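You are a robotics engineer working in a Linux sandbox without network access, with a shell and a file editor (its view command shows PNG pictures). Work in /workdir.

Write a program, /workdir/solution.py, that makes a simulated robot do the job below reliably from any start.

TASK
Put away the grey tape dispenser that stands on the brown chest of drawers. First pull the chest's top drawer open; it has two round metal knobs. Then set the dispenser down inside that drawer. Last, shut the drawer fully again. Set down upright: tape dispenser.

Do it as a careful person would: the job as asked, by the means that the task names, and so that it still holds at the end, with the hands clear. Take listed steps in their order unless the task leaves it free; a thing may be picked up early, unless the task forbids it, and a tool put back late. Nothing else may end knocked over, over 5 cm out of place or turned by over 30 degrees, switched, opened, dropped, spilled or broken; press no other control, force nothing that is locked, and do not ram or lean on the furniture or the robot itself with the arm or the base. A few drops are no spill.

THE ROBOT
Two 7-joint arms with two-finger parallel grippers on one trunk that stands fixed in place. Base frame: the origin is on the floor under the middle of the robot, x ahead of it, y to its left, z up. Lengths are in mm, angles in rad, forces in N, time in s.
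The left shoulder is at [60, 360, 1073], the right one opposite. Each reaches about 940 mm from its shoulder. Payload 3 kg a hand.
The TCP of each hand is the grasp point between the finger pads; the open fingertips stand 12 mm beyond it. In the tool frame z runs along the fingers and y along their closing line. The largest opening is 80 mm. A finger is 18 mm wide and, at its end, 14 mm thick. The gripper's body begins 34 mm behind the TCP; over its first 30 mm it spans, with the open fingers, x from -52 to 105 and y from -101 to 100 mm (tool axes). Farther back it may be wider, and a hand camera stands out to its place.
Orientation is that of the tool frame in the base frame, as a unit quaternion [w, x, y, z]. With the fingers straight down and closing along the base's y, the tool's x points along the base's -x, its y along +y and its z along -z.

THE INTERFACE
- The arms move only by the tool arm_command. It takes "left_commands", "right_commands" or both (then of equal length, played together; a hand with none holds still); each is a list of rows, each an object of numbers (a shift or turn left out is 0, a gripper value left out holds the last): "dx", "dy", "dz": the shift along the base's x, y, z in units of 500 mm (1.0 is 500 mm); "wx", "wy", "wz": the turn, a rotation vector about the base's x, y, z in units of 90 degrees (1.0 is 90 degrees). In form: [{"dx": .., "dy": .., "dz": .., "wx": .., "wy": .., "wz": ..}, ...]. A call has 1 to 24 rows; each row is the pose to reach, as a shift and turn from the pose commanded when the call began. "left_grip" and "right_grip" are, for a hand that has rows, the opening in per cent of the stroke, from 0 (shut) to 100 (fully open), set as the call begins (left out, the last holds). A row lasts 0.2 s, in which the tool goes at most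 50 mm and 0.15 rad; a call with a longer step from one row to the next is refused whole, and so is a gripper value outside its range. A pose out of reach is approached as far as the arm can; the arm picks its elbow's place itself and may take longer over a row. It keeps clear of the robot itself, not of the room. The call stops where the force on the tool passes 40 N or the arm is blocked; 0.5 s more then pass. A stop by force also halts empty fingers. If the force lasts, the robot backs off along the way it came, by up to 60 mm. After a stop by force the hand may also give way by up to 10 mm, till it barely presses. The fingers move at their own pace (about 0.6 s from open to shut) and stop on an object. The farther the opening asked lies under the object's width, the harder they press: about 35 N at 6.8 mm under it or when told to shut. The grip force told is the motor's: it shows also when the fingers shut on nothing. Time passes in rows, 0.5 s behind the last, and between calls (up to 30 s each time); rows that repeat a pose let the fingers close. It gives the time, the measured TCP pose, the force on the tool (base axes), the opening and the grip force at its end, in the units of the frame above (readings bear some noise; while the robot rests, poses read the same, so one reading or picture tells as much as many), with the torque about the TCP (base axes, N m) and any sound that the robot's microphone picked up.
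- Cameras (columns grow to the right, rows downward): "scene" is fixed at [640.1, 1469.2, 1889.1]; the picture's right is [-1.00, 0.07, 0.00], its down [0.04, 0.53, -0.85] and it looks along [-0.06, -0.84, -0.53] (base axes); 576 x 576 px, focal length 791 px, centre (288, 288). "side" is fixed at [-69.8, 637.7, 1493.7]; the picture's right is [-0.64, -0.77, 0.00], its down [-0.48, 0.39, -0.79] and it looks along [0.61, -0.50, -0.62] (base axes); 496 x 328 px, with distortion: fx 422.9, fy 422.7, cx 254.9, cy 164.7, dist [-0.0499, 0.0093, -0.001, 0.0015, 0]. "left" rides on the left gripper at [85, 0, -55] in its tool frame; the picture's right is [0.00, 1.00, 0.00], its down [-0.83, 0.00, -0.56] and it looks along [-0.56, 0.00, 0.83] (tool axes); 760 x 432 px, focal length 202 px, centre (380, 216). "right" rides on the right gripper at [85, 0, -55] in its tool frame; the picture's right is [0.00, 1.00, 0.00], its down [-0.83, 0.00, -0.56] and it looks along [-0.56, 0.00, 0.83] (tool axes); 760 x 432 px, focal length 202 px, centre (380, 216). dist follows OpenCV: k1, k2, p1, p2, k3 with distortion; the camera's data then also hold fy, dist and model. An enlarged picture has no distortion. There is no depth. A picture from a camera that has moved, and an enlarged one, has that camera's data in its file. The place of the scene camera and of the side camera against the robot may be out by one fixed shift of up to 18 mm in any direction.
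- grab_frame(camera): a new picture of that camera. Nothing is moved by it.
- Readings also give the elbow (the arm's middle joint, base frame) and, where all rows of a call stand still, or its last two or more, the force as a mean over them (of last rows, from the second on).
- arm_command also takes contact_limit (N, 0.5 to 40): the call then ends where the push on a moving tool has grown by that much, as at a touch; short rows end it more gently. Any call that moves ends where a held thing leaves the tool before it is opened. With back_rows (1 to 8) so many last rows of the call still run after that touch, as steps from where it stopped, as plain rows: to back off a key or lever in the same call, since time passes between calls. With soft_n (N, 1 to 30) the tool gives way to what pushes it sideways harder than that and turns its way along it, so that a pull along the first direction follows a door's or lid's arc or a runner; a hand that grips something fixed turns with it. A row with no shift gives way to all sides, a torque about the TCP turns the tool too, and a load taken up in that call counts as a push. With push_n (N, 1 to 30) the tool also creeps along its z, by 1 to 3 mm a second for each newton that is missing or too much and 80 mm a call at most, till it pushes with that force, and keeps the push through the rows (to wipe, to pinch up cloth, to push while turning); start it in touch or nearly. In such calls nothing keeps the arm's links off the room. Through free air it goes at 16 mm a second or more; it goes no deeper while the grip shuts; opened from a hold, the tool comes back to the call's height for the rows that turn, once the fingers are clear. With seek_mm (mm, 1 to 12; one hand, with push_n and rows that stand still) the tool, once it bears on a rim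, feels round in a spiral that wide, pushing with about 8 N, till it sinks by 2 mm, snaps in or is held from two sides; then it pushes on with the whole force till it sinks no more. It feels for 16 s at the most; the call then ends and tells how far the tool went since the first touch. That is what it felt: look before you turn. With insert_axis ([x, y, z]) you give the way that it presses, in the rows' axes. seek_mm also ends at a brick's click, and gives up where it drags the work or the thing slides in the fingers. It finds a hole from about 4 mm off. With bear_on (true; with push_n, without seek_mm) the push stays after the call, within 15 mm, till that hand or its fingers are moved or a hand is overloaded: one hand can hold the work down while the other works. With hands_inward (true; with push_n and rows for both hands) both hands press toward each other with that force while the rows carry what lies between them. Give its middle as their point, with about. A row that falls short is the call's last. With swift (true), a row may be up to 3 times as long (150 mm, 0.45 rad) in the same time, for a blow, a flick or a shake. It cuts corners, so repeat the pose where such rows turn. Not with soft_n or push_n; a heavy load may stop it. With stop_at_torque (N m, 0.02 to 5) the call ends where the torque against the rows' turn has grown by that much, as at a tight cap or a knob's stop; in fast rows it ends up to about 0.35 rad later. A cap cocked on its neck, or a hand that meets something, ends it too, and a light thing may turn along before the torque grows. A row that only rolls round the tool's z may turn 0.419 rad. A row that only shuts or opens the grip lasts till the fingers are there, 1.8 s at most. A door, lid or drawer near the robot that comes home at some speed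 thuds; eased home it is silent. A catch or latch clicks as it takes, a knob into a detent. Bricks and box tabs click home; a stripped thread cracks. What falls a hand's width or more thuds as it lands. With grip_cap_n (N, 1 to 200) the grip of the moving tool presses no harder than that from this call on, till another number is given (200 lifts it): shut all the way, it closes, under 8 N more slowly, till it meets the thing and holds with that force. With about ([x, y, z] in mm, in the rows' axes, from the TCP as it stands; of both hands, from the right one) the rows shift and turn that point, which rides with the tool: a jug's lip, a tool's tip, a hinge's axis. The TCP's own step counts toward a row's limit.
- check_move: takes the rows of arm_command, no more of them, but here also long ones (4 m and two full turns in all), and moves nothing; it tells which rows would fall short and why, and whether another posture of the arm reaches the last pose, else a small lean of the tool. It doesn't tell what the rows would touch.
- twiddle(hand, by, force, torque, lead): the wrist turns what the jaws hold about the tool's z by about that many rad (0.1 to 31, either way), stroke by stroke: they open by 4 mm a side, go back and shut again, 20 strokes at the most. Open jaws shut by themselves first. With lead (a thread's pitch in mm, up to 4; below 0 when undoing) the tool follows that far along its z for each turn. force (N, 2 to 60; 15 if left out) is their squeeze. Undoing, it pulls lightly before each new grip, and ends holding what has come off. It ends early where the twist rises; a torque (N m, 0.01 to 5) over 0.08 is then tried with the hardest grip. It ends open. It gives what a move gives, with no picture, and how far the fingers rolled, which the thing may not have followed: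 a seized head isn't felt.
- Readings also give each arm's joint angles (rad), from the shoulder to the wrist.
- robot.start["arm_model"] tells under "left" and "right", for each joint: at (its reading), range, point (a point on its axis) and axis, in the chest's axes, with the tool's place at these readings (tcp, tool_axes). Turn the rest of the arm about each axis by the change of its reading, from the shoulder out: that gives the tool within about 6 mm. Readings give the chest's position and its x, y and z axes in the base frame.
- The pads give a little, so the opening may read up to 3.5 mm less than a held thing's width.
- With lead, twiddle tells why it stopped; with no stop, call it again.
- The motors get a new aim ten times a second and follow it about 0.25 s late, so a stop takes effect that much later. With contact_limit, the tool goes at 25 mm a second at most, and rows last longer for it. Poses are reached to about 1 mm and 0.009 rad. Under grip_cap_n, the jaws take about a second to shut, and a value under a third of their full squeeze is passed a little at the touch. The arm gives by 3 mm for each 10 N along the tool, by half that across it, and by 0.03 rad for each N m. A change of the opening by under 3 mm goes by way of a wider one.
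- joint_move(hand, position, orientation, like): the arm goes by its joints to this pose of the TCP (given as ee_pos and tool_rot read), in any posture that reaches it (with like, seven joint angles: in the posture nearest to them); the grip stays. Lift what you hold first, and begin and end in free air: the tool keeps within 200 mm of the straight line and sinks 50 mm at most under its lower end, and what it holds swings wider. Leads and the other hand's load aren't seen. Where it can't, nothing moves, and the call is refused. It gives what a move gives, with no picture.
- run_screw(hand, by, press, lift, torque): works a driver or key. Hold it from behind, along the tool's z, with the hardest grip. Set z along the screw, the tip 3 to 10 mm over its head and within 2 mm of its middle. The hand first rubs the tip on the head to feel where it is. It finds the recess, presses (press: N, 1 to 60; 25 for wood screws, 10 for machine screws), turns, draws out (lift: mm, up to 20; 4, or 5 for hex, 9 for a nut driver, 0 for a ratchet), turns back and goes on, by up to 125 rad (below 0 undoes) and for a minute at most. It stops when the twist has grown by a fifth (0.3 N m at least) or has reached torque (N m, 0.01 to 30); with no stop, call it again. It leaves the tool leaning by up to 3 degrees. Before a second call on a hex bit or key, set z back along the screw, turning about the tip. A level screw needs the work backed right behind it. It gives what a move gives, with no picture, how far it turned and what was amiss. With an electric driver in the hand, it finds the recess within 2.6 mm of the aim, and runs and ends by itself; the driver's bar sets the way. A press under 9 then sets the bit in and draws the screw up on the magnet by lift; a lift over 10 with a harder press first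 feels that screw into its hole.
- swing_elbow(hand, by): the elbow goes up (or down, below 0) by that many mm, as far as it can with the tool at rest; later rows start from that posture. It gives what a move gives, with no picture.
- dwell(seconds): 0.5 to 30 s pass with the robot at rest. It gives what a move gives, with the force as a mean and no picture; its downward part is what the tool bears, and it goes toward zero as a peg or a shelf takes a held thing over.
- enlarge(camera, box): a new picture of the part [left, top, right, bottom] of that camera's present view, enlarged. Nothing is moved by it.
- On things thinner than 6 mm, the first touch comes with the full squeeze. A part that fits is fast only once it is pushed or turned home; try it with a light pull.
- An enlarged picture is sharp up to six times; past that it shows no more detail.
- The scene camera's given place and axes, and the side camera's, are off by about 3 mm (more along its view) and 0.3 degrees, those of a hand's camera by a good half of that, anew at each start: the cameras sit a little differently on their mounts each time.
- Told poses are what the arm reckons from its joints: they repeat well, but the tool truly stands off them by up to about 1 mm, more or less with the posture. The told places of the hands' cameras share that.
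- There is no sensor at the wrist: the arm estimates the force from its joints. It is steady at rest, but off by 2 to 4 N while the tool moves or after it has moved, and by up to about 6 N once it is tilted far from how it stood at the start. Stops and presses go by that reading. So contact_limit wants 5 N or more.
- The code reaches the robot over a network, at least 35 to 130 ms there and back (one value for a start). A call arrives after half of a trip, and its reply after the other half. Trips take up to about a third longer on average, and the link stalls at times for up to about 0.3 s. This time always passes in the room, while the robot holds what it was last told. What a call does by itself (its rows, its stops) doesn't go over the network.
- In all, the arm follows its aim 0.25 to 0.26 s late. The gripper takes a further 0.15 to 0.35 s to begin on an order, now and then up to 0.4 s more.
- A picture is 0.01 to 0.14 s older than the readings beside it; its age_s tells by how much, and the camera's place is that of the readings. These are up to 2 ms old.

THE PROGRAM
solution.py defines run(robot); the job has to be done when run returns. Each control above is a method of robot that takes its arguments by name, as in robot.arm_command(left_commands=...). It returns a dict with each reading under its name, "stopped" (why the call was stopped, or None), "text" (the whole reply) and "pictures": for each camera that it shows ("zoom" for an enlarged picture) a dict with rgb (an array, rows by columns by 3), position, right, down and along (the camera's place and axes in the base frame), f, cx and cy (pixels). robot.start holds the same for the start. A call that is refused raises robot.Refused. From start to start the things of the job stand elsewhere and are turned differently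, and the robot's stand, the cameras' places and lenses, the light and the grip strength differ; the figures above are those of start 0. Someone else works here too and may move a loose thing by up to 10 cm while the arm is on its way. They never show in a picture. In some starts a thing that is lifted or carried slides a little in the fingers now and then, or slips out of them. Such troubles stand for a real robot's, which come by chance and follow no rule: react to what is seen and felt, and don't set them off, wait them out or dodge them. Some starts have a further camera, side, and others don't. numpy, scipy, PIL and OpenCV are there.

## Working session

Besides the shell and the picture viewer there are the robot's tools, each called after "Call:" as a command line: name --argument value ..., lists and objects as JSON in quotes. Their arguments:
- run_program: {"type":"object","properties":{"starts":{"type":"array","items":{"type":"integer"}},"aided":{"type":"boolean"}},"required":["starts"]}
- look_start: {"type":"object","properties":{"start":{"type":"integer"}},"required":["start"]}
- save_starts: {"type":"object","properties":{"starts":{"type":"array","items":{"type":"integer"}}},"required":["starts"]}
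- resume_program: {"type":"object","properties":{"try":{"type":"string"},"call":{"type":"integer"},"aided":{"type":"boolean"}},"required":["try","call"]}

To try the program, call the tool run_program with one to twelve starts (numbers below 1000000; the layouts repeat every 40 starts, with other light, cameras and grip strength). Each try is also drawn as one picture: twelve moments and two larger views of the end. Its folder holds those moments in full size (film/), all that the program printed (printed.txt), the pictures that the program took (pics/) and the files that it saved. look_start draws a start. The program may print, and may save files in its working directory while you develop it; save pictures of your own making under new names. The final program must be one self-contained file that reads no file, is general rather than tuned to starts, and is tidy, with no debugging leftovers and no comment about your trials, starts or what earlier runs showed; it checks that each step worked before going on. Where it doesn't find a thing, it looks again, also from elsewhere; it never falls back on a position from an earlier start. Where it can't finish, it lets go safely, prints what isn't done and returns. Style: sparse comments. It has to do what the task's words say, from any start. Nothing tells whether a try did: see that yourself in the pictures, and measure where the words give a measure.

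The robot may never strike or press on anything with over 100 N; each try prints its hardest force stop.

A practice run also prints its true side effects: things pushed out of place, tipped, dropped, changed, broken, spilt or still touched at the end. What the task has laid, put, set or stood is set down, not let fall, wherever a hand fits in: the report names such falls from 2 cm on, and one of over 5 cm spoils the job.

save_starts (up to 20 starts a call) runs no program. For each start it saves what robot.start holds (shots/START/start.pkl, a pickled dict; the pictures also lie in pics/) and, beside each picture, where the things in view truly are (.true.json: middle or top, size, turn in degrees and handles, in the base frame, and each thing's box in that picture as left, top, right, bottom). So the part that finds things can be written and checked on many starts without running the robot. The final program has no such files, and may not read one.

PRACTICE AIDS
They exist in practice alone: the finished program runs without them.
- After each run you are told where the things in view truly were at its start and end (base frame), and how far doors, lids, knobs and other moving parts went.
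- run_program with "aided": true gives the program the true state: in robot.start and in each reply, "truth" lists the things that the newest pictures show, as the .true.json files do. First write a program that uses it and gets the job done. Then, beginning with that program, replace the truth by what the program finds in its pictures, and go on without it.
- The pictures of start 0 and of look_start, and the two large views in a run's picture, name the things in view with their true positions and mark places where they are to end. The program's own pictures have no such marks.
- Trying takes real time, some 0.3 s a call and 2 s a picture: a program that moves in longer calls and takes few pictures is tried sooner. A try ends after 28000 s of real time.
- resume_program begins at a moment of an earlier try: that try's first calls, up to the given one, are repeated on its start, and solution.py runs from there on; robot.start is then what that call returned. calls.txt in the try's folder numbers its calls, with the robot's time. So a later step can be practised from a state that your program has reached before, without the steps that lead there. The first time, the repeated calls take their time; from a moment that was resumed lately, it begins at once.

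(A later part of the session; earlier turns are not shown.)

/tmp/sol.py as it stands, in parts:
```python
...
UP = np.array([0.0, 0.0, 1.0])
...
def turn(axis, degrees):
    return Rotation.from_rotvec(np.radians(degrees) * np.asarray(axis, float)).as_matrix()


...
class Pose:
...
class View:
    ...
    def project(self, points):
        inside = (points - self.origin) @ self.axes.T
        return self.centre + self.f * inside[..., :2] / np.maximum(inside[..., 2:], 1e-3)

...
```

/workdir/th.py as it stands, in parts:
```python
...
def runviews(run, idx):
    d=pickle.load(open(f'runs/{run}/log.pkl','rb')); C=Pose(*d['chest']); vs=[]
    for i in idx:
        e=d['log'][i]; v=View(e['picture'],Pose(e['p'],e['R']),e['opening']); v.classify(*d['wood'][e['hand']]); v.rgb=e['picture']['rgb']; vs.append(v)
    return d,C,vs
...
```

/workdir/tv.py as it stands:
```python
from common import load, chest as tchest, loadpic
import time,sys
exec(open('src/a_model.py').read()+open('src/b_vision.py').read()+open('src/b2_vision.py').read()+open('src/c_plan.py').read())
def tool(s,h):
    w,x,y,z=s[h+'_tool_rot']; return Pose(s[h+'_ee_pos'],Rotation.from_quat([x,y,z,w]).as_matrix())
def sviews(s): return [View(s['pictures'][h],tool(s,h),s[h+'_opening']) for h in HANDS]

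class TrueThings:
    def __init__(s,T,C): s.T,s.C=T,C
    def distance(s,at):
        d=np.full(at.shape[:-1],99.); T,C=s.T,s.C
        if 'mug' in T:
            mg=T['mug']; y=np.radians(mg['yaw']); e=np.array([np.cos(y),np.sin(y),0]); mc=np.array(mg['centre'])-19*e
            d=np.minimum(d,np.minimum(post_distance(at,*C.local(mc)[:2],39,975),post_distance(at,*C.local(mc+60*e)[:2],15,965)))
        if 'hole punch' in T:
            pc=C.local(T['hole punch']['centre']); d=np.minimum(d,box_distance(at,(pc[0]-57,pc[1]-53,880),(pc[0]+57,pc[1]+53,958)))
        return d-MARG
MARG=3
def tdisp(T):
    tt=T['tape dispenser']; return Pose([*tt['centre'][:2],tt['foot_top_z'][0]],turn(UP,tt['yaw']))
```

Call:
run_program --starts '[1,15,18,22,24,26]' --aided true

```text
start 1: the program ran to its end; ended at 182 s after 97 calls; force stops 0; side effects: none; picture: runs/011_start1/film.png
truly, at the start (base frame, mm): top supply chest drawer middle [888.0, -32.0, 749.0], slid to 0.0 (shut 0.0, open 343.0); tape dispenser middle [887.0, -59.0, 916.0], turned 120.0 degrees; mug middle [730.0, 115.0, 927.0], turned -115.0 degrees; hole punch lever middle [944.0, 145.0, 938.0], turned to -0.0 degrees (shut 0.0, open 16.0); hole punch middle [937.0, 152.0, 899.0], turned 45.0 degrees
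truly, at the end (base frame, mm): top supply chest drawer middle [888.0, -32.0, 749.0], slid to 0.0 (shut 0.0, open 343.0); tape dispenser middle [790.0, 63.0, 751.0], turned 120.0 degrees; mug middle [730.0, 115.0, 927.0], turned -115.0 degrees; pencil middle [782.0, -60.0, 726.0], turned -47.0 degrees; pencil middle [770.0, -69.0, 719.0], turned -48.0 degrees; pencil middle [783.0, -60.0, 719.0], turned -47.0 degrees; marker pen middle [639.0, 91.0, 724.0], turned -41.0 degrees; hole punch lever middle [944.0, 145.0, 938.0], turned to -0.0 degrees (shut 0.0, open 16.0); hole punch middle [937.0, 152.0, 899.0], turned 45.0 degrees
truly, parts that move: top supply chest drawer slides from 0 (shut) to 343 (open) mm: 0 at the start, 0 to 299.8 on the way, 0 at the end; hole punch lever turns from 0 (shut) to 16 (open) degrees: -0 at the start, -0 to -0 on the way, -0 at the end; second supply chest drawer slides from 0 (shut) to 343 (open) mm: 0 at the start, 0 to 0 on the way, 0 at the end
F [ 1.8  2.1 -1.1] op 80.0 q [-0.1  0.5 -0.1  2.5  1.4  1.3 -1.8]    
  154.0 view#24 right ([578.0, -149.0, 751.0], 120.0, 0, [715.0, 787.0])
* spot_knob [416.45, -220.42, 771.75] 0.0s
* pass_knob <[ 415.3 -222.1  771.2] 44.7> 0.1s
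  157.1 arm_c r [ 414.9 -224.6  772.3] F [2.9 1.2 0.1] op 80.0 q [-0.   0.5 -0.1  2.6  1.6  1.2 -1.9]  {'contact_limit': 12}  
  158.7 arm_c r [ 415.3 -225.4  771.1] F [ 4.  -1.6  0.3] op 33.8 q [-0.   0.5 -0.1  2.5  1.6  1.2 -1.9]  {'right_grip': 0}  
  161.1 arm_c r [ 462.7 -178.1  771. ] F [-8.9 -5.8 -1.3] op 33.8 q [ 0.   0.6  0.   2.4  1.6  1.2 -1.8]    
  163.5 arm_c r [ 517.6 -123.5  770.9] F [-7.3 -9.6 -1.6] op 33.8 q [ 0.1  0.6  0.1  2.2  1.7  1.1 -1.7]    
  165.9 arm_c r [568.5 -72.4 771.1] F [-10.   -9.8   2.1] op 33.8 q [ 0.2  0.7  0.1  2.1  1.7  1.1 -1.6]    
  168.3 arm_c r [619.3 -21.6 771.1] F [-6.6 -8.8  0.8] op 33.8 q [ 0.2  0.8  0.1  1.8  1.7  1.  -1.5]    
  170.9 arm_c r [627.6 -13.4 771. ] F [-0.6 -3.9  0. ] op 33.8 q [ 0.2  0.9  0.1  1.8  1.7  1.  -1.4]  {'contact_limit': 15} stopped in row 10 (right hand): the force on the tool changed by as much as was asked; the commanded pose now lies on the row's line, as far along as the tool got 
     TEXT ['heard: click', "stopped in row 10 (right hand): the force on the tool changed by as much as was asked; the commanded pose now lies on the row's line, as far along as the tool got"]
  171.7 arm_c r [627.6 -13.4 771. ] F [7.4 2.4 0.9] op 33.8 q [ 0.2  0.9  0.1  1.8  1.7  1.  -1.5]    
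  173.7 arm_c r [627.6 -13.3 771.1] F [ 0.8 -0.3 -0.3] op 80.0 q [ 0.2  0.9  0.1  1.8  1.7  1.  -1.5]  {'right_grip': 100}  
  175.3 arm_c r [646.5 -56.6 796.1] F [ 1.3 -1.   0.5] op 80.0 q [ 0.2  0.8  0.1  1.8  1.6  1.  -1.4]    
  176.2 arm_c r [646.  -53.9 795.1] F [ 1.9 -1.  -0.9] op 80.0 q [ 0.2  0.8  0.1  1.8  1.6  1.  -1.4]    
  176.2 view#25 right ([790.0, 63.0, 751.0], 120.0, 0, [715.0, 787.0])
* spot_knob [627.2, -10.34, 767.34] 0.0s
  178.9 arm_c r [645.6 -56.3 909.9] F [ 2.  -1.1  0. ] op 80.0 q [ 0.2  0.6  0.1  1.9  1.6  1.  -1.2]    
  178.9 view#26 right ([790.0, 63.0, 751.0], 120.0, 0, [715.0, 787.0])
* spot_knob [627.11, -9.91, 770.74] 0.0s
  182.1 arm_c r [ 626.3  -73.9 1060.4] F [ 2.6 -1.3 -0.9] op 80.0 q [ 0.1  0.2  0.1  2.1  1.5  1.1 -1. ]    
  182.1 view#27 right ([790.0, 63.0, 751.0], 120.0, 0, [715.0, 787.0])
* spot_knob [628.23, -9.15, 766.76] 0.0s
* pass_knob <[628.2  -8.6 767.7] 44.7> 0.2s
The dispenser stands in the top drawer, and the drawer is shut.

start 15: the program ran to its end; ended at 280 s after 158 calls; force stops 0; side effects: none; picture: runs/011_start15/film.png
truly, at the start (base frame, mm): top supply chest drawer middle [888.0, 39.0, 749.0], slid to 0.0 (shut 0.0, open 343.0); tape dispenser middle [851.0, -38.0, 916.0], turned -19.0 degrees; mug middle [690.0, 225.0, 927.0], turned -115.0 degrees; hole punch lever middle [905.0, 255.0, 938.0], turned to -0.0 degrees (shut 0.0, open 16.0); hole punch middle [897.0, 262.0, 899.0], turned 45.0 degrees
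truly, at the end (base frame, mm): top supply chest drawer middle [676.0, -172.0, 749.0], slid to 299.3 (shut 0.0, open 343.0); tape dispenser middle [892.0, -105.0, 916.0], turned -22.0 degrees; top supply chest drawer inside top [719.0, -130.0, 715.0], turned -45.0 degrees; mug middle [690.0, 225.0, 927.0], turned -115.0 degrees; folded cleaning cloth middle [1129.0, -101.0, 890.0], turned -45.0 degrees; hole punch lever middle [905.0, 255.0, 938.0], turned to -0.0 degrees (shut 0.0, open 16.0); pencil middle [571.0, -201.0, 726.0], turned -47.0 degrees; pencil middle [571.0, -201.0, 719.0], turned -47.0 degrees; hole punch middle [897.0, 262.0, 899.0], turned 45.0 degrees; pencil middle [559.0, -210.0, 719.0], turned -48.0 degrees
truly, parts that move: top supply chest drawer slides from 0 (shut) to 343 (open) mm: 0 at the start, 0 to 299.3 on the way, 299.3 at the end; hole punch lever turns from 0 (shut) to 16 (open) degrees: -0 at the start, -0 to -0 on the way, -0 at the end; second supply chest drawer slides from 0 (shut) to 343 (open) mm: 0 at the start, 0 to 0 on the way, 0 at the end
dispenser
  254.8 joint r [ 709.8  -36.3 1094.3] F [-0.3 -0.3  1.1] op 80.1 q [ 0.5  0.4  0.   1.5 -0.4  1.  -0.8] [ 0.5  0.4  0.   1.5 -0.4  1.  -0.8]   
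  257.0 joint r [ 591.9   43.5 1135.7] F [-0.6  0.  -0.1] op 80.1 q [ 0.6  0.4  0.   1.4 -0.   1.4  0.3] [ 0.6  0.4  0.1  1.4 -0.   1.4  0.3]   
  257.0 view#43 right ([892.0, -106.0, 916.0], -22.0, 0, [880.0, 952.0])
  259.8 joint r [ 762.4 -205.3 1142.6] F [-1.1  2.   0.6] op 80.1 q [ 0.2  0.5  0.1  1.1  0.1  1.4 -1.1] [ 0.1  0.5  0.1  1.1  0.   1.4 -1.1]   
  259.8 view#44 right ([892.0, -106.0, 916.0], -22.0, 0, [880.0, 952.0])
* fit_dispenser (<[ 894.1 -103.9  880. ] -21.9>, 0.71) 0.1s
  262.3 joint r [ 711.7 -146.2 1168.1] F [-0.3 -1.2 -0.3] op 80.1 q [ 0.2  0.3  0.2  1.4 -0.1  1.2 -0.1] [ 0.1  0.3  0.2  1.4 -0.1  1.2 -0.1]   
  262.3 view#45 right ([892.0, -106.0, 916.0], -22.0, 0, [880.0, 952.0])
* fit_dispenser (<[ 895.2 -102.6  880. ] -22.6>, 0.72) 0.2s
* things | pale err [-9.8  0.9] 2 fit 0.61 | dark err [10.5  0. ] -1 fit 0.58 | green err [-9.  10.1] 4 fit 0.60
* carry_options () 0.1s
* slide_options (12, (6.96, right, [0.52, 0.45, -0.09, 1.63, -0.76, 0.71, -1.8], Grip(lean=40, x=-65, z=35, flipped=True, roll=0), <[813.5  39.6 880. ] -22.6>)) 1.3s
  267.8 joint r [ 759.7  -82.8 1060.4] F [-1.5  0.4  2.1] op 80.1 q [ 0.5  0.5 -0.1  1.6 -0.8  0.7 -1.8] [ 0.5  0.5 -0.1  1.6 -0.8  0.7 -1.8]   
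  267.8 view#46 right ([892.0, -106.0, 916.0], -22.0, 0, [880.0, 952.0])
* fit_dispenser (<[ 893.1 -105.   880. ] -22.8>, 0.77) 0.1s
  270.3 arm_c r [805.3 -68.4 961.4] F [-2.2  0.9  1.3] op 80.1 q [ 0.5  0.7 -0.1  1.4 -0.8  0.6 -1.7]    
  270.3 view#47 right ([892.0, -106.0, 916.0], -22.0, 0, [880.0, 952.0])
* fit_dispenser (<[ 891.5 -104.6  880. ] -22.3>, 0.70) 0.1s
  273.4 arm_c r [828.9 -79.3 917.6] F [-1.8  0.4  2.6] op 80.1 q [ 0.5  0.9 -0.1  1.3 -0.8  0.6 -1.7]  {'contact_limit': 10}  
  274.7 arm_c r [828.6 -78.9 917.5] F [-2.5  1.4  3.4] op 38.0 q [ 0.5  0.9 -0.1  1.3 -0.8  0.6 -1.7]  {'right_grip': 0}  
  276.4 arm_c r [829.4 -79.4 916.9] F [-1.5  0.9  1.7] op 80.1 q [ 0.5  0.9 -0.1  1.3 -0.8  0.6 -1.7]  {'right_grip': 100}  
  278.0 arm_c r [829.3 -78.9 961.8] F [-0.6  0.2 -0.4] op 80.1 q [ 0.4  0.8 -0.1  1.3 -0.8  0.7 -1.8]    
  279.7 arm_c r [ 782.   -96.3 1059.8] F [-1.2  0.9 -0.5] op 80.1 q [ 0.4  0.5 -0.   1.6 -0.8  0.7 -1.8]    
Trying again: the fingers missed the dispenser
Stopped: the dispenser could not be put into the drawer. Not done: set the dispenser down in it, shut the drawer.

start 18: the program ran to its end; ended at 280 s after 150 calls; force stops 0; side effects: none; picture: runs/011_start18/film.png
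truly, at the start (base frame, mm): top supply chest drawer middle [852.0, 4.0, 749.0], slid to 0.0 (shut 0.0, open 343.0); tape dispenser middle [837.0, 8.0, 916.0], turned 87.0 degrees; mug middle [695.0, 149.0, 927.0], turned -115.0 degrees; hole punch lever middle [910.0, 179.0, 938.0], turned to -0.0 degrees (shut 0.0, open 16.0); hole punch middle [902.0, 186.0, 899.0], turned 45.0 degrees
truly, at the end (base frame, mm): top supply chest drawer middle [640.0, -209.0, 749.0], slid to 300.1 (shut 0.0, open 343.0); tape dispenser middle [899.0, -11.0, 916.0], turned 90.0 degrees; top supply chest drawer inside top [683.0, -166.0, 715.0], turned -45.0 degrees; hole punch lever middle [910.0, 179.0, 938.0], turned to -0.0 degrees (shut 0.0, open 16.0); folded cleaning cloth middle [1094.0, -137.0, 890.0], turned -45.0 degrees; mug middle [695.0, 149.0, 927.0], turned -115.0 degrees; hole punch middle [902.0, 186.0, 899.0], turned 45.0 degrees
truly, parts that move: top supply chest drawer slides from 0 (shut) to 343 (open) mm: 0 at the start, 0 to 300.1 on the way, 300.1 at the end; hole punch lever turns from 0 (shut) to 16 (open) degrees: -0 at the start, -0 to -0 on the way, -0 at the end; second supply chest drawer slides from 0 (shut) to 343 (open) mm: 0 at the start, 0 to 0 on the way, 0 at the end
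-0.   0.8 -1.3]    
  252.7 arm_c r [ 840.9  -92.5 1059.8] F [-0.1  0.  -1.7] op 79.8 q [ 0.1  0.7  0.3  1.2 -0.   0.7 -1.3]    
Trying again: the fingers missed the dispenser
  254.7 joint r [ 766.8 -238.9 1133.4] F [ 0.5  0.3 -0.1] op 79.8 q [ 0.   0.6  0.2  1.1 -0.1  1.5 -1.4] [ 0.   0.6  0.2  1.1 -0.1  1.5 -1.4]   
  254.7 view#43 right ([894.0, -11.0, 916.0], 89.0, 0, [880.0, 952.0])
  258.0 joint r [ 548.6    5.8 1135.7] F [ 0.2  0.2 -0.5] op 79.8 q [ 0.4  0.2  0.3  1.7 -0.   1.3  0.3] [ 0.4  0.2  0.2  1.7 -0.   1.3  0.3]   
  258.0 view#44 right ([894.0, -11.0, 916.0], 89.0, 0, [880.0, 952.0])
* fit_dispenser (<[891.2 -11.3 880. ] 88.9>, 0.81) 0.1s
  259.9 joint r [ 713.6  -68.7 1169.2] F [-0.7  0.   0.1] op 79.8 q [ 0.3  0.4  0.1  1.3 -0.   1.3 -0.1] [ 0.3  0.4  0.1  1.3 -0.   1.3 -0.1]   
  259.9 view#45 right ([894.0, -11.0, 916.0], 89.0, 0, [880.0, 952.0])
* fit_dispenser (<[893.4 -11.4 880. ] 87.3>, 0.79) 0.2s
* things | pale err [-1.1  2.5] -1 fit 0.79 | dark err [-0.4 -3.6] -0 fit 0.52 | green err [-12.2   4. ] 4 fit 0.64
* carry_options () 0.1s
* slide_options (12, (14.87, right, [0.06, 0.64, 0.31, 1.37, 0.05, 0.69, -1.36], Grip(lean=20, x=-65, z=35, flipped=False, roll=-22), <[793.5  -6.6 880. ] 52.3>)) 2.3s
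  265.8 joint r [ 825.4 -108.5 1060.3] F [-1.2  0.6  0.9] op 79.8 q [ 0.   0.6  0.3  1.4  0.   0.7 -1.3] [ 0.1  0.6  0.3  1.4  0.1  0.7 -1.4]   
  265.8 view#46 right ([894.0, -11.0, 916.0], 89.0, 0, [880.0, 952.0])
* fit_dispenser (<[893.4 -10.6 880. ] 88.9>, 0.80) 0.0s
  268.4 arm_c r [874.7 -91.1 972.2] F [-0.4 -1.   0.7] op 79.8 q [ 0.1  1.   0.3  1.1 -0.   0.7 -1.4]    
  268.4 view#47 right ([894.0, -11.0, 916.0], 89.0, 0, [880.0, 952.0])
* fit_dispenser (<[893.7  -9.3 880. ] 89.5>, 0.75) 0.1s
  271.7 arm_c r [891.7 -75.1 922.4] F [-0.9  0.5  0.3] op 79.8 q [ 0.2  1.2  0.3  0.8 -0.   0.7 -1.4]  {'contact_limit': 10}  
  273.6 arm_c r [891.6 -75.6 929.2] F [-4.1 -0.4  5.5] op 43.4 q [ 0.2  1.2  0.3  0.8 -0.   0.8 -1.4]  {'right_grip': 0}  
  276.1 arm_c r [891.5 -75.2 932.3] F [-0.9 -0.9 -0.1] op 79.8 q [ 0.2  1.2  0.3  0.8 -0.   0.8 -1.4]  {'right_grip': 100}  
  277.7 arm_c r [892.3 -75.  968.1] F [-0.8 -1.2 -1.3] op 79.8 q [ 0.2  1.1  0.3  0.8 -0.   0.8 -1.4]    
  279.5 arm_c r [ 844.7  -91.7 1059.3] F [-0.1 -0.8 -0.6] op 79.8 q [ 0.1  0.7  0.4  1.2 -0.   0.8 -1.4]    
Trying again: the fingers missed the dispenser
Stopped: the dispenser could not be put into the drawer. Not done: set the dispenser down in it, shut the drawer.

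start 22: the program ran to its end; ended at 270 s after 155 calls; force stops 0; side effects: none; picture: runs/011_start22/film.png
truly, at the start (base frame, mm): top supply chest drawer middle [755.0, -200.0, 749.0], slid to 0.0 (shut 0.0, open 343.0); tape dispenser middle [858.0, -135.0, 916.0], turned 0.0 degrees; mug middle [689.0, 120.0, 927.0], turned -160.0 degrees; hole punch lever middle [862.0, -10.0, 938.0], turned to -0.0 degrees (shut 0.0, open 16.0); hole punch middle [862.0, 0.0, 899.0], turned 0.0 degrees
truly, at the end (base frame, mm): top supply chest drawer middle [456.0, -200.0, 749.0], slid to 299.4 (shut 0.0, open 343.0); tape dispenser middle [858.0, -136.0, 916.0], turned 1.0 degrees; top supply chest drawer inside top [517.0, -200.0, 715.0], turned -90.0 degrees; hole punch lever middle [862.0, -10.0, 938.0], turned to -0.0 degrees (shut 0.0, open 16.0); hole punch middle [862.0, 0.0, 899.0], turned 0.0 degrees; mug middle [689.0, 120.0, 927.0], turned -160.0 degrees; folded cleaning cloth middle [827.0, -470.0, 890.0], turned -90.0 degrees
truly, parts that move: top supply chest drawer slides from 0 (shut) to 343 (open) mm: 0 at the start, 0 to 299.4 on the way, 299.4 at the end; hole punch lever turns from 0 (shut) to 16 (open) degrees: -0 at the start, -0 to -0 on the way, -0 at the end; second supply chest drawer slides from 0 (shut) to 343 (open) mm: 0 at the start, 0 to 0 on the way, 0 at the end
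ingers missed the dispenser
  245.5 joint r [ 545.8   19.4 1135.3] F [1.7 0.4 0.3] op 79.7 q [ 0.5  0.2  0.2  1.7 -0.   1.3  1.1] [ 0.5  0.2  0.2  1.7 -0.   1.3  1.1]   
  245.5 view#43 right ([858.0, -136.0, 916.0], 1.0, 0, [880.0, 952.0])
  248.2 joint r [ 548.7 -345.3 1133.2] F [ 0.6  1.  -0.9] op 79.7 q [ 0.2 -0.2 -0.1  2.1 -0.   1.2 -0.2] [ 0.2 -0.2 -0.1  2.1 -0.   1.2 -0.2]   
  248.2 view#44 right ([858.0, -136.0, 916.0], 1.0, 0, [880.0, 952.0])
* fit_dispenser (<[ 859.1 -135.3  880. ] 0.8>, 0.76) 0.1s
  250.9 joint r [ 680.7 -256.4 1171.3] F [0.4 0.3 0.8] op 79.7 q [ 0.2  0.1 -0.   1.7 -0.   1.2 -0.1] [ 0.3  0.1 -0.1  1.7  0.   1.2 -0.1]   
  252.4 joint r [ 769.5 -129.9 1177.4] F [ 2.9 -0.7  0.7] op 79.7 q [ 0.4  0.5 -0.1  1.2  0.   1.2  0.1] [ 0.4  0.5 -0.1  1.2  0.   1.2  0.1]   
  252.4 view#45 right ([858.0, -136.0, 916.0], 1.0, 0, [880.0, 952.0])
* fit_dispenser (<[ 859.  -136.1  880. ] 0.1>, 0.78) 0.2s
* things | pale err [ 1.8 -4.1] 3 fit 0.32 | dark err [-0.9 -0.4] -2 fit 0.74 | green err [-5.5 10.2] 7 fit 0.73
* carry_options () 0.1s
* slide_options (12, (4.28, right, [0.02, 0.34, 0.33, 1.77, -0.32, 0.74, 0.52], Grip(lean=20, x=-65, z=35, flipped=False, roll=0), <[ 729.  -186.3  880. ] -34.9>)) 2.4s
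  258.3 joint r [ 729.9 -150.8 1059.6] F [1.4 0.3 1.7] op 79.7 q [ 0.   0.3  0.3  1.8 -0.3  0.7  0.5] [ 0.   0.3  0.3  1.8 -0.3  0.7  0.5]   
  258.3 view#46 right ([858.0, -136.0, 916.0], 1.0, 0, [880.0, 952.0])
* fit_dispenser (<[ 855.2 -136.2  880. ] 0.3>, 0.86) 0.0s
  260.6 arm_c r [ 773.3 -136.4  970.3] F [ 0.8 -0.2  1.3] op 79.7 q [ 0.1  0.6  0.2  1.6 -0.4  0.6  0.6]    
  260.6 view#47 right ([858.0, -136.0, 916.0], 1.0, 0, [880.0, 952.0])
* fit_dispenser (<[ 858.1 -135.8  880. ] 1.1>, 0.66) 0.0s
  263.8 arm_c r [ 792.1 -137.2  918.2] F [ 0.9 -0.2  1.2] op 79.7 q [ 0.1  0.7  0.2  1.6 -0.4  0.6  0.6]  {'contact_limit': 10}  
  265.0 arm_c r [ 792.1 -137.2  918.3] F [1.1 0.  1.2] op 38.0 q [ 0.1  0.7  0.2  1.6 -0.4  0.6  0.6]  {'right_grip': 0}  
  266.7 arm_c r [ 792.1 -137.3  918.3] F [0.8 0.  1.1] op 80.0 q [ 0.1  0.7  0.2  1.6 -0.4  0.6  0.6]  {'right_grip': 100}  
  268.3 arm_c r [ 791.9 -137.   963. ] F [1.3 0.5 1.2] op 80.0 q [ 0.1  0.6  0.2  1.5 -0.4  0.7  0.5]    
  270.1 arm_c r [ 744.4 -152.3 1060.1] F [ 1.3 -1.5  1.1] op 80.0 q [ 0.1  0.4  0.3  1.7 -0.3  0.8  0.5]    
Trying again: the fingers missed the dispenser
Stopped: the dispenser could not be put into the drawer. Not done: set the dispenser down in it, shut the drawer.

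start 24: the program ran to its end; ended at 157 s after 88 calls; force stops 0; side effects: none; picture: runs/011_start24/film.png
truly, at the start (base frame, mm): top supply chest drawer middle [705.0, -50.0, 749.0], slid to 0.0 (shut 0.0, open 343.0); tape dispenser middle [804.0, -82.0, 916.0], turned -21.0 degrees; mug middle [697.0, 167.0, 927.0], turned -160.0 degrees; folded cleaning cloth middle [777.0, -320.0, 890.0], turned -90.0 degrees; hole punch lever middle [870.0, 37.0, 938.0], turned to -0.0 degrees (shut 0.0, open 16.0); hole punch middle [870.0, 47.0, 899.0], turned 0.0 degrees
truly, at the end (base frame, mm): top supply chest drawer middle [705.0, -50.0, 749.0], slid to -0.0 (shut 0.0, open 343.0); tape dispenser middle [724.0, 18.0, 751.0], turned -60.0 degrees; mug middle [697.0, 167.0, 927.0], turned -160.0 degrees; hole punch lever middle [870.0, 37.0, 938.0], turned to -0.0 degrees (shut 0.0, open 16.0); hole punch middle [870.0, 47.0, 899.0], turned 0.0 degrees
truly, parts that move: top supply chest drawer slides from 0 (shut) to 343 (open) mm: 0 at the start, 0 to 279.5 on the way, -0 at the end; hole punch lever turns from 0 (shut) to 16 (open) degrees: -0 at the start, -0 to -0 on the way, -0 at the end; second supply chest drawer slides from 0 (shut) to 343 (open) mm: 0 at the start, 0 to 0 on the way, 0 at the end
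[1.1 0.1 0.9] op 80.0 q [ 1.2  0.1  0.2  2.2 -1.3  1.1 -1. ] [ 1.4  0.1  0.   2.2 -1.3  1.1 -1. ]   
  124.5 view#22 right ([445.0, 18.0, 751.0], -60.0, 0, [715.0, 787.0])
* spot_knob [250.78, 143.86, 769.22] 0.0s
  127.9 arm_c r [233.  143.8 909.2] F [1.4 2.1 3.3] op 80.0 q [ 1.3  0.3  0.2  2.3 -1.4  1.2 -0.6]    
  127.9 view#23 right ([445.0, 18.0, 751.0], -60.0, 0, [715.0, 787.0])
* spot_knob [252.32, 151.39, 769.19] 0.0s
  130.0 arm_c r [234.6 148.2 820.5] F [-0.8  2.9  3.8] op 80.0 q [ 1.3  0.6  0.2  2.2 -1.5  1.2 -0.5]    
  130.0 view#24 right ([445.0, 18.0, 751.0], -60.0, 0, [715.0, 787.0])
* spot_knob [253.94, 151.53, 769.82] 0.0s
* pass_knob <[252.8 150.  769.9] 0.3> 0.1s
  133.2 arm_c r [250.1 149.8 771.6] F [-1.8 -0.5  2.7] op 80.0 q [ 1.3  0.7  0.2  2.1 -1.5  1.2 -0.4]  {'contact_limit': 12}  
  134.8 arm_c r [249.8 151.1 771.8] F [-1.3  5.3  3.1] op 34.1 q [ 1.3  0.7  0.2  2.1 -1.5  1.2 -0.4]  {'right_grip': 0}  
  137.6 arm_c r [332.5 151.1 771.8] F [-15.5  -9.5   5.4] op 34.4 q [ 1.2  0.7  0.1  2.  -1.6  1.1 -0.5]    
  140.4 arm_c r [427.6 151.  771.7] F [-14.6   0.    1.7] op 34.4 q [ 1.1  0.8  0.   1.9 -1.7  1.  -0.5]    
  143.2 arm_c r [519.4 151.  771.6] F [-13.3  -4.2   1.7] op 34.4 q [ 1.   0.8 -0.   1.8 -1.8  0.8 -0.6]    
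  146.0 arm_c r [529.9 150.7 771.8] F [-24.   -3.    5.2] op 34.4 q [ 1.   0.9 -0.   1.7 -1.8  0.8 -0.6]  {'contact_limit': 15}  
  146.8 arm_c r [530.  150.6 771.8] F [-3.1  9.6 -3.2] op 34.4 q [ 1.   0.9 -0.   1.7 -1.8  0.8 -0.6]    
  148.8 arm_c r [530.  150.6 771.8] F [-1.   1.4  2. ] op 79.7 q [ 1.   0.9 -0.   1.7 -1.8  0.8 -0.6]  {'right_grip': 100}  
  150.3 arm_c r [517.9 149.  822. ] F [0.8 1.2 0.8] op 79.7 q [ 1.   0.7 -0.   1.8 -1.8  0.8 -0.6]    
  151.1 arm_c r [515.  151.1 820.3] F [-0.1  2.6  3.3] op 79.7 q [ 1.   0.7 -0.   1.8 -1.8  0.8 -0.6]    
  151.1 view#25 right ([724.0, 18.0, 751.0], -60.0, 0, [715.0, 787.0])
* spot_knob [533.32, 150.71, 769.13] 0.0s
  153.4 arm_c r [516.1 150.5 910.4] F [ 0.8  1.5 -1. ] op 79.7 q [ 1.   0.5 -0.   1.9 -1.7  0.8 -0.8]    
  153.4 view#26 right ([724.0, 18.0, 751.0], -60.0, 0, [715.0, 787.0])
* spot_knob [532.59, 149.95, 768.92] 0.0s
  156.6 arm_c r [ 485.3  150.9 1059.6] F [-0.5  1.9 -0.1] op 79.7 q [ 1.   0.2  0.   2.  -1.5  0.9 -1.1]    
  156.6 view#27 right ([724.0, 18.0, 751.0], -60.0, 0, [715.0, 787.0])
* spot_knob [532.29, 150.41, 768.95] 0.0s
* pass_knob <[532.9 150.4 769.1] 0.3> 0.2s
The dispenser stands in the top drawer, and the drawer is shut.

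start 26: the program ran to its end; ended at 166 s after 92 calls; force stops 1, the hardest at 40 N; side effects: none; picture: runs/011_start26/film.png
truly, at the start (base frame, mm): top supply chest drawer middle [958.0, 39.0, 749.0], slid to 0.0 (shut 0.0, open 343.0); tape dispenser middle [915.0, -108.0, 916.0], turned 138.0 degrees; mug middle [817.0, 169.0, 927.0], turned -115.0 degrees
truly, at the end (base frame, mm): top supply chest drawer middle [958.0, 39.0, 749.0], slid to -0.0 (shut 0.0, open 343.0); tape dispenser middle [999.0, 73.0, 751.0], turned 165.0 degrees; mug middle [817.0, 169.0, 927.0], turned -115.0 degrees; marker pen middle [709.0, 161.0, 724.0], turned -41.0 degrees; pencil middle [853.0, 11.0, 726.0], turned -47.0 degrees; pencil middle [841.0, 1.0, 719.0], turned -48.0 degrees; pencil middle [853.0, 11.0, 719.0], turned -47.0 degrees; hole punch lever middle [1031.0, 199.0, 938.0], turned to -0.0 degrees (shut 0.0, open 16.0); hole punch middle [1024.0, 206.0, 899.0], turned 45.0 degrees
truly, parts that move: top supply chest drawer slides from 0 (shut) to 343 (open) mm: 0 at the start, 0 to 300 on the way, -0 at the end; hole punch lever turns from 0 (shut) to 16 (open) degrees: -0 at the start, -0 to -0 on the way, -0 at the end; second supply chest drawer slides from 0 (shut) to 343 (open) mm: 0 at the start, 0 to 0 on the way, 0 at the end
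0, [715.0, 787.0])
* spot_knob [482.63, -154.28, 768.87] 0.0s
  139.8 arm_c r [ 489.4 -184.6  814.4] F [-1.   2.9  1.2] op 79.6 q [ 0.3  0.3 -0.1  2.5  1.9  0.8 -2.1]    
  139.8 view#24 right ([787.0, -139.0, 751.0], 165.0, 0, [715.0, 787.0])
* spot_knob [482.05, -153.54, 770.34] 0.0s
* pass_knob <[ 481.7 -154.6  770.1] 45.3> 0.1s
  142.8 arm_c r [ 480.5 -156.7  771.4] F [-0.6  2.7  1.4] op 79.6 q [ 0.4  0.5 -0.1  2.5  2.   0.8 -2.2]  {'contact_limit': 12}  
  144.2 arm_c r [ 480.6 -156.9  771.3] F [-0.2  1.6  0.4] op 34.2 q [ 0.4  0.5 -0.1  2.5  2.   0.8 -2.2]  {'right_grip': 0}  
  146.6 arm_c r [ 527.4 -110.2  771.2] F [-11.8  -4.2   4.8] op 34.2 q [ 0.4  0.5 -0.   2.3  2.   0.8 -2.1]    
  149.0 arm_c r [582.9 -54.4 771.3] F [-8.2 -8.6  0.7] op 34.2 q [ 0.4  0.7 -0.   2.1  2.   0.7 -1.9]    
  151.4 arm_c r [634.1  -3.5 771.4] F [-10.4  -5.4   2.2] op 34.2 q [ 0.5  0.8  0.   1.8  1.9  0.6 -1.8]    
  153.8 arm_c r [685.3  47.7 771.3] F [-10.2  -6.7   0.1] op 34.2 q [ 0.5  0.9 -0.   1.5  1.7  0.6 -1.6]    
  156.6 arm_c r [692.8  55.3 771.5] F [1.  4.1 0.8] op 34.2 q [ 0.5  1.  -0.   1.5  1.7  0.6 -1.5]  {'contact_limit': 15} stopped in row 11 (right hand): the force on the tool passed its limit at 40 N (the readings are from after the stop); the commanded pose is now the measured one 
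     TEXT ['heard: click', 'stops so far: 1, the hardest at 40 N', 'stopped in row 11 (right hand): the force on the tool passed its limit at 40 N (the readings are from after the stop); the commanded pose is now the measured one']
  157.4 arm_c r [692.9  55.3 771.5] F [-3.4  1.7  1.6] op 34.2 q [ 0.5  1.  -0.   1.5  1.7  0.6 -1.5]    
  158.9 arm_c r [693.4  56.4 770.2] F [-1.   4.6  0.4] op 80.0 q [ 0.5  1.  -0.   1.5  1.7  0.6 -1.5]  {'right_grip': 100}  
  160.5 arm_c r [702.5  25.2 814.8] F [-0.3  4.8  0.6] op 80.0 q [ 0.5  0.8 -0.   1.6  1.7  0.6 -1.5]    
  160.5 view#25 right ([999.0, 73.0, 751.0], 165.0, 0, [715.0, 787.0])
* spot_knob None 0.1s
  162.9 arm_c r [701.4  25.5 909.8] F [-2.4  2.8  0. ] op 80.0 q [ 0.5  0.7 -0.   1.7  1.5  0.6 -1.3]    
  162.9 view#26 right ([999.0, 73.0, 751.0], 165.0, 0, [715.0, 787.0])
* spot_knob [693.84, 56.8, 768.67] 0.0s
  166.2 arm_c r [ 679.9    5.1 1060.1] F [-1.8  3.1  2.5] op 80.0 q [ 0.5  0.3 -0.1  1.8  1.3  0.7 -1. ]    
  166.2 view#27 right ([999.0, 73.0, 751.0], 165.0, 0, [715.0, 787.0])
* spot_knob None 0.0s
* pass_knob <[693.7  56.6 769. ] 45.3> 0.2s
The dispenser stands in the top drawer, and the drawer is shut.
```

```bash
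cd /workdir; for k in 1 24 26; do echo == $k; awk '/things/{f=1} f' runs/011_start$k/printed.txt | grep -v "joint\|spot_knob" | sed 's/ q \[[^]]*\]//' | cut -c1-190 | head -22; done; echo == 18;  awk '/things/{f=1} f' runs/011_start18/printed.txt | grep -v "joint\|spot_knob" | sed 's/ q \[[^]]*\]//' | cut -c1-190 | head -48; grep -h "things" runs/011*/printed.txt | awk 'NR%3==1'
```

```text
== 1
* things | pale err [-3.4  1.6] 0 fit 0.74 | dark err [ 4.  -1.7] -2 fit 0.56 | green at [ 252.2 -260.7] fit 0.63
* carry_options () 0.1s
* slide_options (10, (17.40, left, [0.36, 0.64, 0.09, 1.32, -0.05, 0.72, -0.65], Grip(lean=-22, x=53, z=29, flipped=True, roll=-15), <[844.8 -82.5 880. ] 155.1>)) 2.5s
  71.2 view#11 left ([887.0, -59.0, 916.0], 120.0, 0, [880.0, 952.0])
* fit_dispenser (<[888.4 -59.3 880. ] 119.1>, 0.72) 0.1s
  73.8 arm_c l [843.6  -2.9 965.7] F [-2.1  0.5  0.8] op 80.0    
  73.8 view#12 left ([887.0, -59.0, 916.0], 120.0, 0, [880.0, 952.0])
* fit_dispenser (<[888.5 -62.3 880. ] 117.0>, 0.78) 0.1s
  77.1 arm_c l [863.  -14.2 915.6] F [-0.4 -0.1  1.1] op 80.0  {'contact_limit': 10}  
  78.9 arm_c l [863.  -14.9 919.1] F [ 2.3 -3.5  3.8] op 62.8  {'left_grip': 0}  
  83.3 arm_c l [833.3 -31.9 920.2] F [ 4.3  7.  10.9] op 59.4    
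  87.7 arm_c l [798.  -60.3 918.1] F [ 8.4  5.7 18.5] op 58.2    
  88.8 arm_c l [797.9 -60.2 917.8] F [13.1  4.4 24.4] op 58.2    
  90.9 arm_c l [797.5 -60.2 917.8] F [-1.2  0.3 -0.1] op 80.0  {'left_grip': 100}  
  92.5 arm_c l [789.3 -63.8 942.6] F [-1.1  0.6  0.7] op 80.0    
  94.5 arm_c l [ 746.3  -38.6 1059.5] F [-0.9  1.   0.2] op 80.0    
Trying again: the left hand stayed 6 mm from its goal (out of reach)
  96.6 view#13 left ([843.0, -82.0, 916.0], 154.0, 0, [880.0, 952.0])
  104.0 view#14 right ([843.0, -82.0, 916.0], 154.0, 0, [880.0, 952.0])
* fit_dispenser (<[842.7 -81.  880. ] 155.1>, 0.82) 0.1s
  106.5 view#15 right ([843.0, -82.0, 916.0], 154.0, 0, [880.0, 952.0])
* fit_dispenser (<[843.2 -81.1 880. ] 154.0>, 0.82) 0.2s
== 24
* things | pale err [-3.5  0.3] 1 fit 0.82 | dark err [ 9.8 -4. ] -1 fit 0.59 | green err [-3.2 10. ] 5 fit 0.71
* carry_options () 0.1s
* slide_options (12, (2.54, right, [0.41, 0.49, 0.0, 1.4, -0.0, 1.24, 0.78], Grip(lean=0, x=-65, z=35, flipped=False, roll=0), <[ 730.3 -107.3  880. ] -21.0>)) 2.9s
  63.9 view#11 right ([804.0, -82.0, 916.0], -21.0, 0, [880.0, 952.0])
* fit_dispenser (<[808.  -83.6 880. ] -21.4>, 0.81) 0.0s
  66.2 arm_c r [746.9 -59.  972.3] F [-1.4 -0.4  1.6] op 79.7    
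  66.2 view#12 right ([831.0, -133.0, 916.0], -23.0, 0, [880.0, 952.0])
* fit_dispenser (<[ 834.9 -137.1  880. ] -23.6>, 0.75) 0.1s
  67.2 arm_c r [747.  -59.1 972.8] F [-0.7 -0.5  0. ] op 79.7  {'right_grip': 100}  
  68.8 arm_c r [ 746.9  -59.4 1017.6] F [ 0.7 -0.1 -2.1] op 79.7    
  70.4 arm_c r [ 701.3  -79.7 1060.3] F [ 1.9 -0.3 -1. ] op 79.7    
Trying again: the dispenser is no longer where it was
  74.1 view#13 right ([831.0, -133.0, 916.0], -23.0, 0, [880.0, 952.0])
  78.4 view#14 right ([831.0, -133.0, 916.0], -23.0, 0, [880.0, 952.0])
* fit_dispenser (<[ 837.1 -137.5  880. ] -24.3>, 0.67) 0.1s
  81.1 view#15 right ([831.0, -133.0, 916.0], -23.0, 0, [880.0, 952.0])
* fit_dispenser (<[ 835.2 -134.4  880. ] -23.0>, 0.71) 0.2s
* things | pale err [-3.7  1.3] -0 fit 0.78 | dark err [ 9.3 -1.4] -0 fit 0.57 | green err [-6.2 11.1] 4 fit 0.76
* carry_options (8, (4.59, right, [0.47, 0.48, -0.16, 1.53, -0.29, 0.82, -2.23], Grip(lean=25, x=10, z=39, flipped=True, roll=0), <[443.8  19.9 715. ] -59.7>, 45)) 5.6s
  92.3 view#16 right ([831.0, -133.0, 916.0], -23.0, 0, [880.0, 952.0])
* fit_dispenser (<[ 830.3 -131.6  880. ] -22.1>, 0.87) 0.1s
  94.7 arm_c r [ 820.4 -126.6  972.9] F [-0.8  2.3  1.6] op 79.7    
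== 26
* things | pale err [-5.6  0.2] 3 fit 0.82 | dark err [6.6 0.5] -178 fit 0.59 | green at [ 250.9 -281.2] fit 0.61
* carry_options () 0.1s
* slide_options (12, (17.66, right, [0.85, 0.7, -0.51, 1.36, -0.52, 0.82, -1.55], Grip(lean=-45, x=53, z=29, flipped=False, roll=-8), <[851.5  16.  880. ] 173.0>)) 2.3s
  63.2 view#11 right ([915.0, -108.0, 916.0], 138.0, 0, [880.0, 952.0])
* fit_dispenser (<[ 916.4 -107.7  880. ] 137.0>, 0.73) 0.1s
  65.9 arm_c r [849.2 -52.7 956.7] F [-6.8 -2.2  6.7] op 79.0    
  65.9 view#12 right ([906.0, -17.0, 916.0], 140.0, 0, [880.0, 952.0])
* fit_dispenser (<[ 791.2 -182.2  880. ] -33.6>, 0.00) 0.1s
  66.9 arm_c r [849.3 -52.7 956.6] F [-7.4 -2.1  6.3] op 79.0  {'right_grip': 100}  
  68.5 arm_c r [849.8 -52.5 998.4] F [-2.9  0.  -0.4] op 79.6    
  70.1 arm_c r [ 803.2  -70.8 1060.8] F [-2.3  0.9 -0.9] op 79.6    
Trying again: the dispenser is no longer where it was
  72.2 view#13 right ([906.0, -17.0, 916.0], 140.0, 0, [880.0, 952.0])
  75.0 view#14 right ([906.0, -17.0, 916.0], 140.0, 0, [880.0, 952.0])
* fit_dispenser (<[905.6 -16.1 880. ] 140.2>, 0.81) 0.1s
  77.1 view#15 right ([906.0, -17.0, 916.0], 140.0, 0, [880.0, 952.0])
* fit_dispenser (<[907.1 -16.5 880. ] 138.7>, 0.80) 0.2s
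* things | pale err [-5.8  0.7] 4 fit 0.80 | dark err [ 5.9 -1.1] -180 fit 0.55 | green err [14.3  9.8] 5 fit 0.60
* carry_options (3, (11.96, left, [-0.1, 0.73, 0.62, 1.44, -0.26, 0.43, -3.41], Grip(lean=-40, x=24, z=39, flipped=False, roll=0), <[ 786.4 -137.6  715. ] 165.3>, 125.00)) 1.7s
  91.2 view#16 left ([906.0, -17.0, 916.0], 140.0, 0, [880.0, 952.0])
* fit_dispenser (<[905.6 -17.3 880. ] 139.6>, 0.80) 0.0s
  93.7 arm_c l [863.8  18.6 965.6] F [-0.7 -0.4  1.8] op 80.0    
== 18
* things | pale err [-1.2  1.9] -0 fit 0.74 | dark err [-0.2 -1.3] -1 fit 0.53 | green err [-12.5   4.4] 4 fit 0.63
* carry_options () 0.1s
* slide_options (12, (8.13, right, [-0.08, 0.67, 0.41, 1.32, 0.49, 1.04, 1.63], Grip(lean=40, x=-65, z=35, flipped=True, roll=0), <[737.6  12.5 880. ] 86.5>)) 1.7s
  67.3 view#11 right ([837.0, 8.0, 916.0], 87.0, 0, [880.0, 952.0])
* fit_dispenser (<[837.3   6.2 880. ] 86.8>, 0.87) 0.0s
  69.9 arm_c r [831.7 -89.  961.5] F [-1.2  0.8 -0.4] op 79.8    
  69.9 view#12 right ([837.0, 8.0, 916.0], 87.0, 0, [880.0, 952.0])
* fit_dispenser (<[837.3   6.3 880. ] 87.3>, 0.91) 0.1s
  73.1 arm_c r [833.7 -60.6 916.9] F [ 0.2 -0.5  1.4] op 79.8  {'contact_limit': 10}  
  74.6 arm_c r [834.  -60.7 917.1] F [-0.9 -2.6  1.2] op 37.8  {'right_grip': 0}  
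  76.3 arm_c r [834.1 -60.9 917.1] F [-0.6 -0.1  0.5] op 80.1  {'right_grip': 100}  
  77.9 arm_c r [833.7 -60.8 962.7] F [ 0.2 -0.8 -1.3] op 80.1    
  79.9 arm_c r [ 787.3  -78.7 1059.6] F [ 0.3  0.4 -1.2] op 80.1    
Trying again: the fingers missed the dispenser
  85.8 view#13 right ([837.0, 8.0, 916.0], 87.0, 0, [880.0, 952.0])
  89.1 view#14 right ([837.0, 8.0, 916.0], 87.0, 0, [880.0, 952.0])
* fit_dispenser (<[836.4   6.7 880. ] 85.8>, 0.86) 0.1s
  91.2 view#15 right ([837.0, 8.0, 916.0], 87.0, 0, [880.0, 952.0])
* fit_dispenser (<[837.    6.5 880. ] 87.5>, 0.80) 0.2s
* things | pale err [-0.8  2.1] -1 fit 0.76 | dark err [ 0.3 -2.4] -1 fit 0.53 | green err [-12.1   3.9] 4 fit 0.62
* carry_options () 0.1s
* slide_options (12, (8.38, right, [-0.08, 0.68, 0.41, 1.29, 0.48, 1.06, 1.63], Grip(lean=40, x=-65, z=35, flipped=True, roll=0), <[737.1  10.9 880. ] 87.5>)) 1.6s
  97.1 view#16 right ([837.0, 8.0, 916.0], 87.0, 0, [880.0, 952.0])
* fit_dispenser (<[837.7   5.1 880. ] 86.7>, 0.87) 0.0s
  99.7 arm_c r [832.6 -91.1 961.2] F [-0.9  0.3  0.7] op 80.1    
  99.7 view#17 right ([837.0, 8.0, 916.0], 87.0, 0, [880.0, 952.0])
* fit_dispenser (<[837.   5. 880.] 87.2>, 0.91) 0.1s
  102.9 arm_c r [833.7 -61.5 917.1] F [-0.6 -0.3  1.1] op 80.1  {'contact_limit': 10}  
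  105.1 arm_c r [834.  -61.8 917.4] F [-0.1 -0.9  0. ] op 37.8  {'right_grip': 0}  
  107.0 arm_c r [833.7 -61.7 917.4] F [-1.3 -0.1  0.5] op 80.1  {'right_grip': 100}  
  108.7 arm_c r [833.8 -61.6 962.4] F [-0.6 -0.7 -0.1] op 80.1    
  110.5 arm_c r [ 787.1  -79.5 1060. ] F [-1.1 -0.3 -0.7] op 80.1    
Trying again: the fingers missed the dispenser
  116.3 view#18 right ([838.0, 8.0, 916.0], 87.0, 0, [880.0, 952.0])
  119.5 view#19 right ([838.0, 8.0, 916.0], 87.0, 0, [880.0, 952.0])
* fit_dispenser (<[836.4   7.4 880. ] 86.0>, 0.85) 0.1s
  121.7 view#20 right ([838.0, 8.0, 916.0], 87.0, 0, [880.0, 952.0])
* fit_dispenser (<[837.6   6.  880. ] 87.2>, 0.80) 0.2s
* things | pale err [-0.1  2. ] -1 fit 0.75 | dark err [ 1.5 -1.6] -0 fit 0.53 | green err [-12.2   4.4] 4 fit 0.63
* carry_options () 0.1s
* slide_options (12, (8.33, right, [-0.08, 0.68, 0.41, 1.3, 0.48, 1.06, 1.63], Grip(lean=40, x=-65, z=35, flipped=True, roll=0), <[737.8  11.  880. ] 87.2>)) 1.5s
  127.3 view#21 right ([838.0, 8.0, 916.0], 87.0, 0, [880.0, 952.0])
* fit_dispenser (<[837.7   6.  880. ] 87.0>, 0.88) 0.1s
  130.0 arm_c r [832.8 -90.3 961.3] F [-0.1 -1.   0.8] op 80.1    
  130.0 view#22 right ([890.0, -11.0, 916.0], 87.0, 0, [880.0, 952.0])
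* fit_dispenser (<[889.2 -13.2 880. ] 87.5>, 0.69) 0.1s
  131.0 arm_c r [832.7 -90.3 961.5] F [-0.7 -1.4  1. ] op 80.1  {'right_grip': 100}  
  132.7 arm_c r [ 832.3  -89.7 1006.7] F [ 0.   0.4 -0.5] op 80.1    
* things | pale err [-3.4  1.6] 0 fit 0.74 | dark err [ 4.  -1.7] -2 fit 0.56 | green at [ 252.2 -260.7] fit 0.63
* things | pale err [-8.2  1.5] 4 fit 0.59 | dark err [ 9.7 -2.7] -1 fit 0.55 | green err [-10.2   9.8] 2 fit 0.60
* things | pale err [-9.1  0.7] -1 fit 0.60 | dark err [10.3  0.2] 1 fit 0.57 | green err [-10.6   9.8] 4 fit 0.60
* things | pale err [-9.8  0.9] 2 fit 0.61 | dark err [10.5  0. ] -1 fit 0.58 | green err [-9.  10.1] 4 fit 0.60
* things | pale err [-0.1  2. ] -1 fit 0.75 | dark err [ 1.5 -1.6] -0 fit 0.53 | green err [-12.2   4.4] 4 fit 0.63
* things | pale err [-0.7  2.6] -1 fit 0.80 | dark err [ 0.6 -3. ] 0 fit 0.52 | green err [-11.5   3.7] 5 fit 0.65
* things | pale err [2.7 0.7] -0 fit 0.30 | dark err [-3.4 -3.6] -0 fit 0.69 | green err [-6.6 11.4] 7 fit 0.73
* things | pale err [ 2.3 -3.9] 3 fit 0.32 | dark err [-0.4 -0.9] -2 fit 0.73 | green err [-5.1 11.9] 7 fit 0.73
* things | pale err [ 1.9 -3.2] 2 fit 0.32 | dark err [-1.3 -0.6] -2 fit 0.73 | green err [-5.5 11.6] 6 fit 0.73
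* things | pale err [-3.7  1.3] -0 fit 0.78 | dark err [ 9.3 -1.4] -0 fit 0.57 | green err [-6.2 11.1] 4 fit 0.76
```

```bash
cd /workdir && cat > tov2.py <<'EOF'
from th import *
tiles=[]
for run,i in (('011_start22',47),('011_start15',47),('011_start18',47),('011_start1',12),('011_start24',12),('011_start26',12)):
    d,C,vs=runviews(run,[i]); v=vs[0]; t=[t for t in d['log'][i]['truth'] if t['name']=='tape dispenser'][0]
    D=Pose([*t['centre'][:2],880],turn(UP,t['yaw']))
    x,y=v.project(D.p+36*UP).astype(int)
    im=cv2.copyMakeBorder(v.rgb,200,200,200,200,cv2.BORDER_CONSTANT)[y+200-120:y+200+120,x+200-120:x+200+120]
    tiles.append(cv2.resize(im,None,fx=2,fy=2,interpolation=cv2.INTER_CUBIC))
cv2.imwrite('pics/ov.png',np.vstack([np.hstack(tiles[:3]),np.hstack(tiles[3:])])[...,::-1])
EOF
python tov2.py
```

```text
(no output)
```

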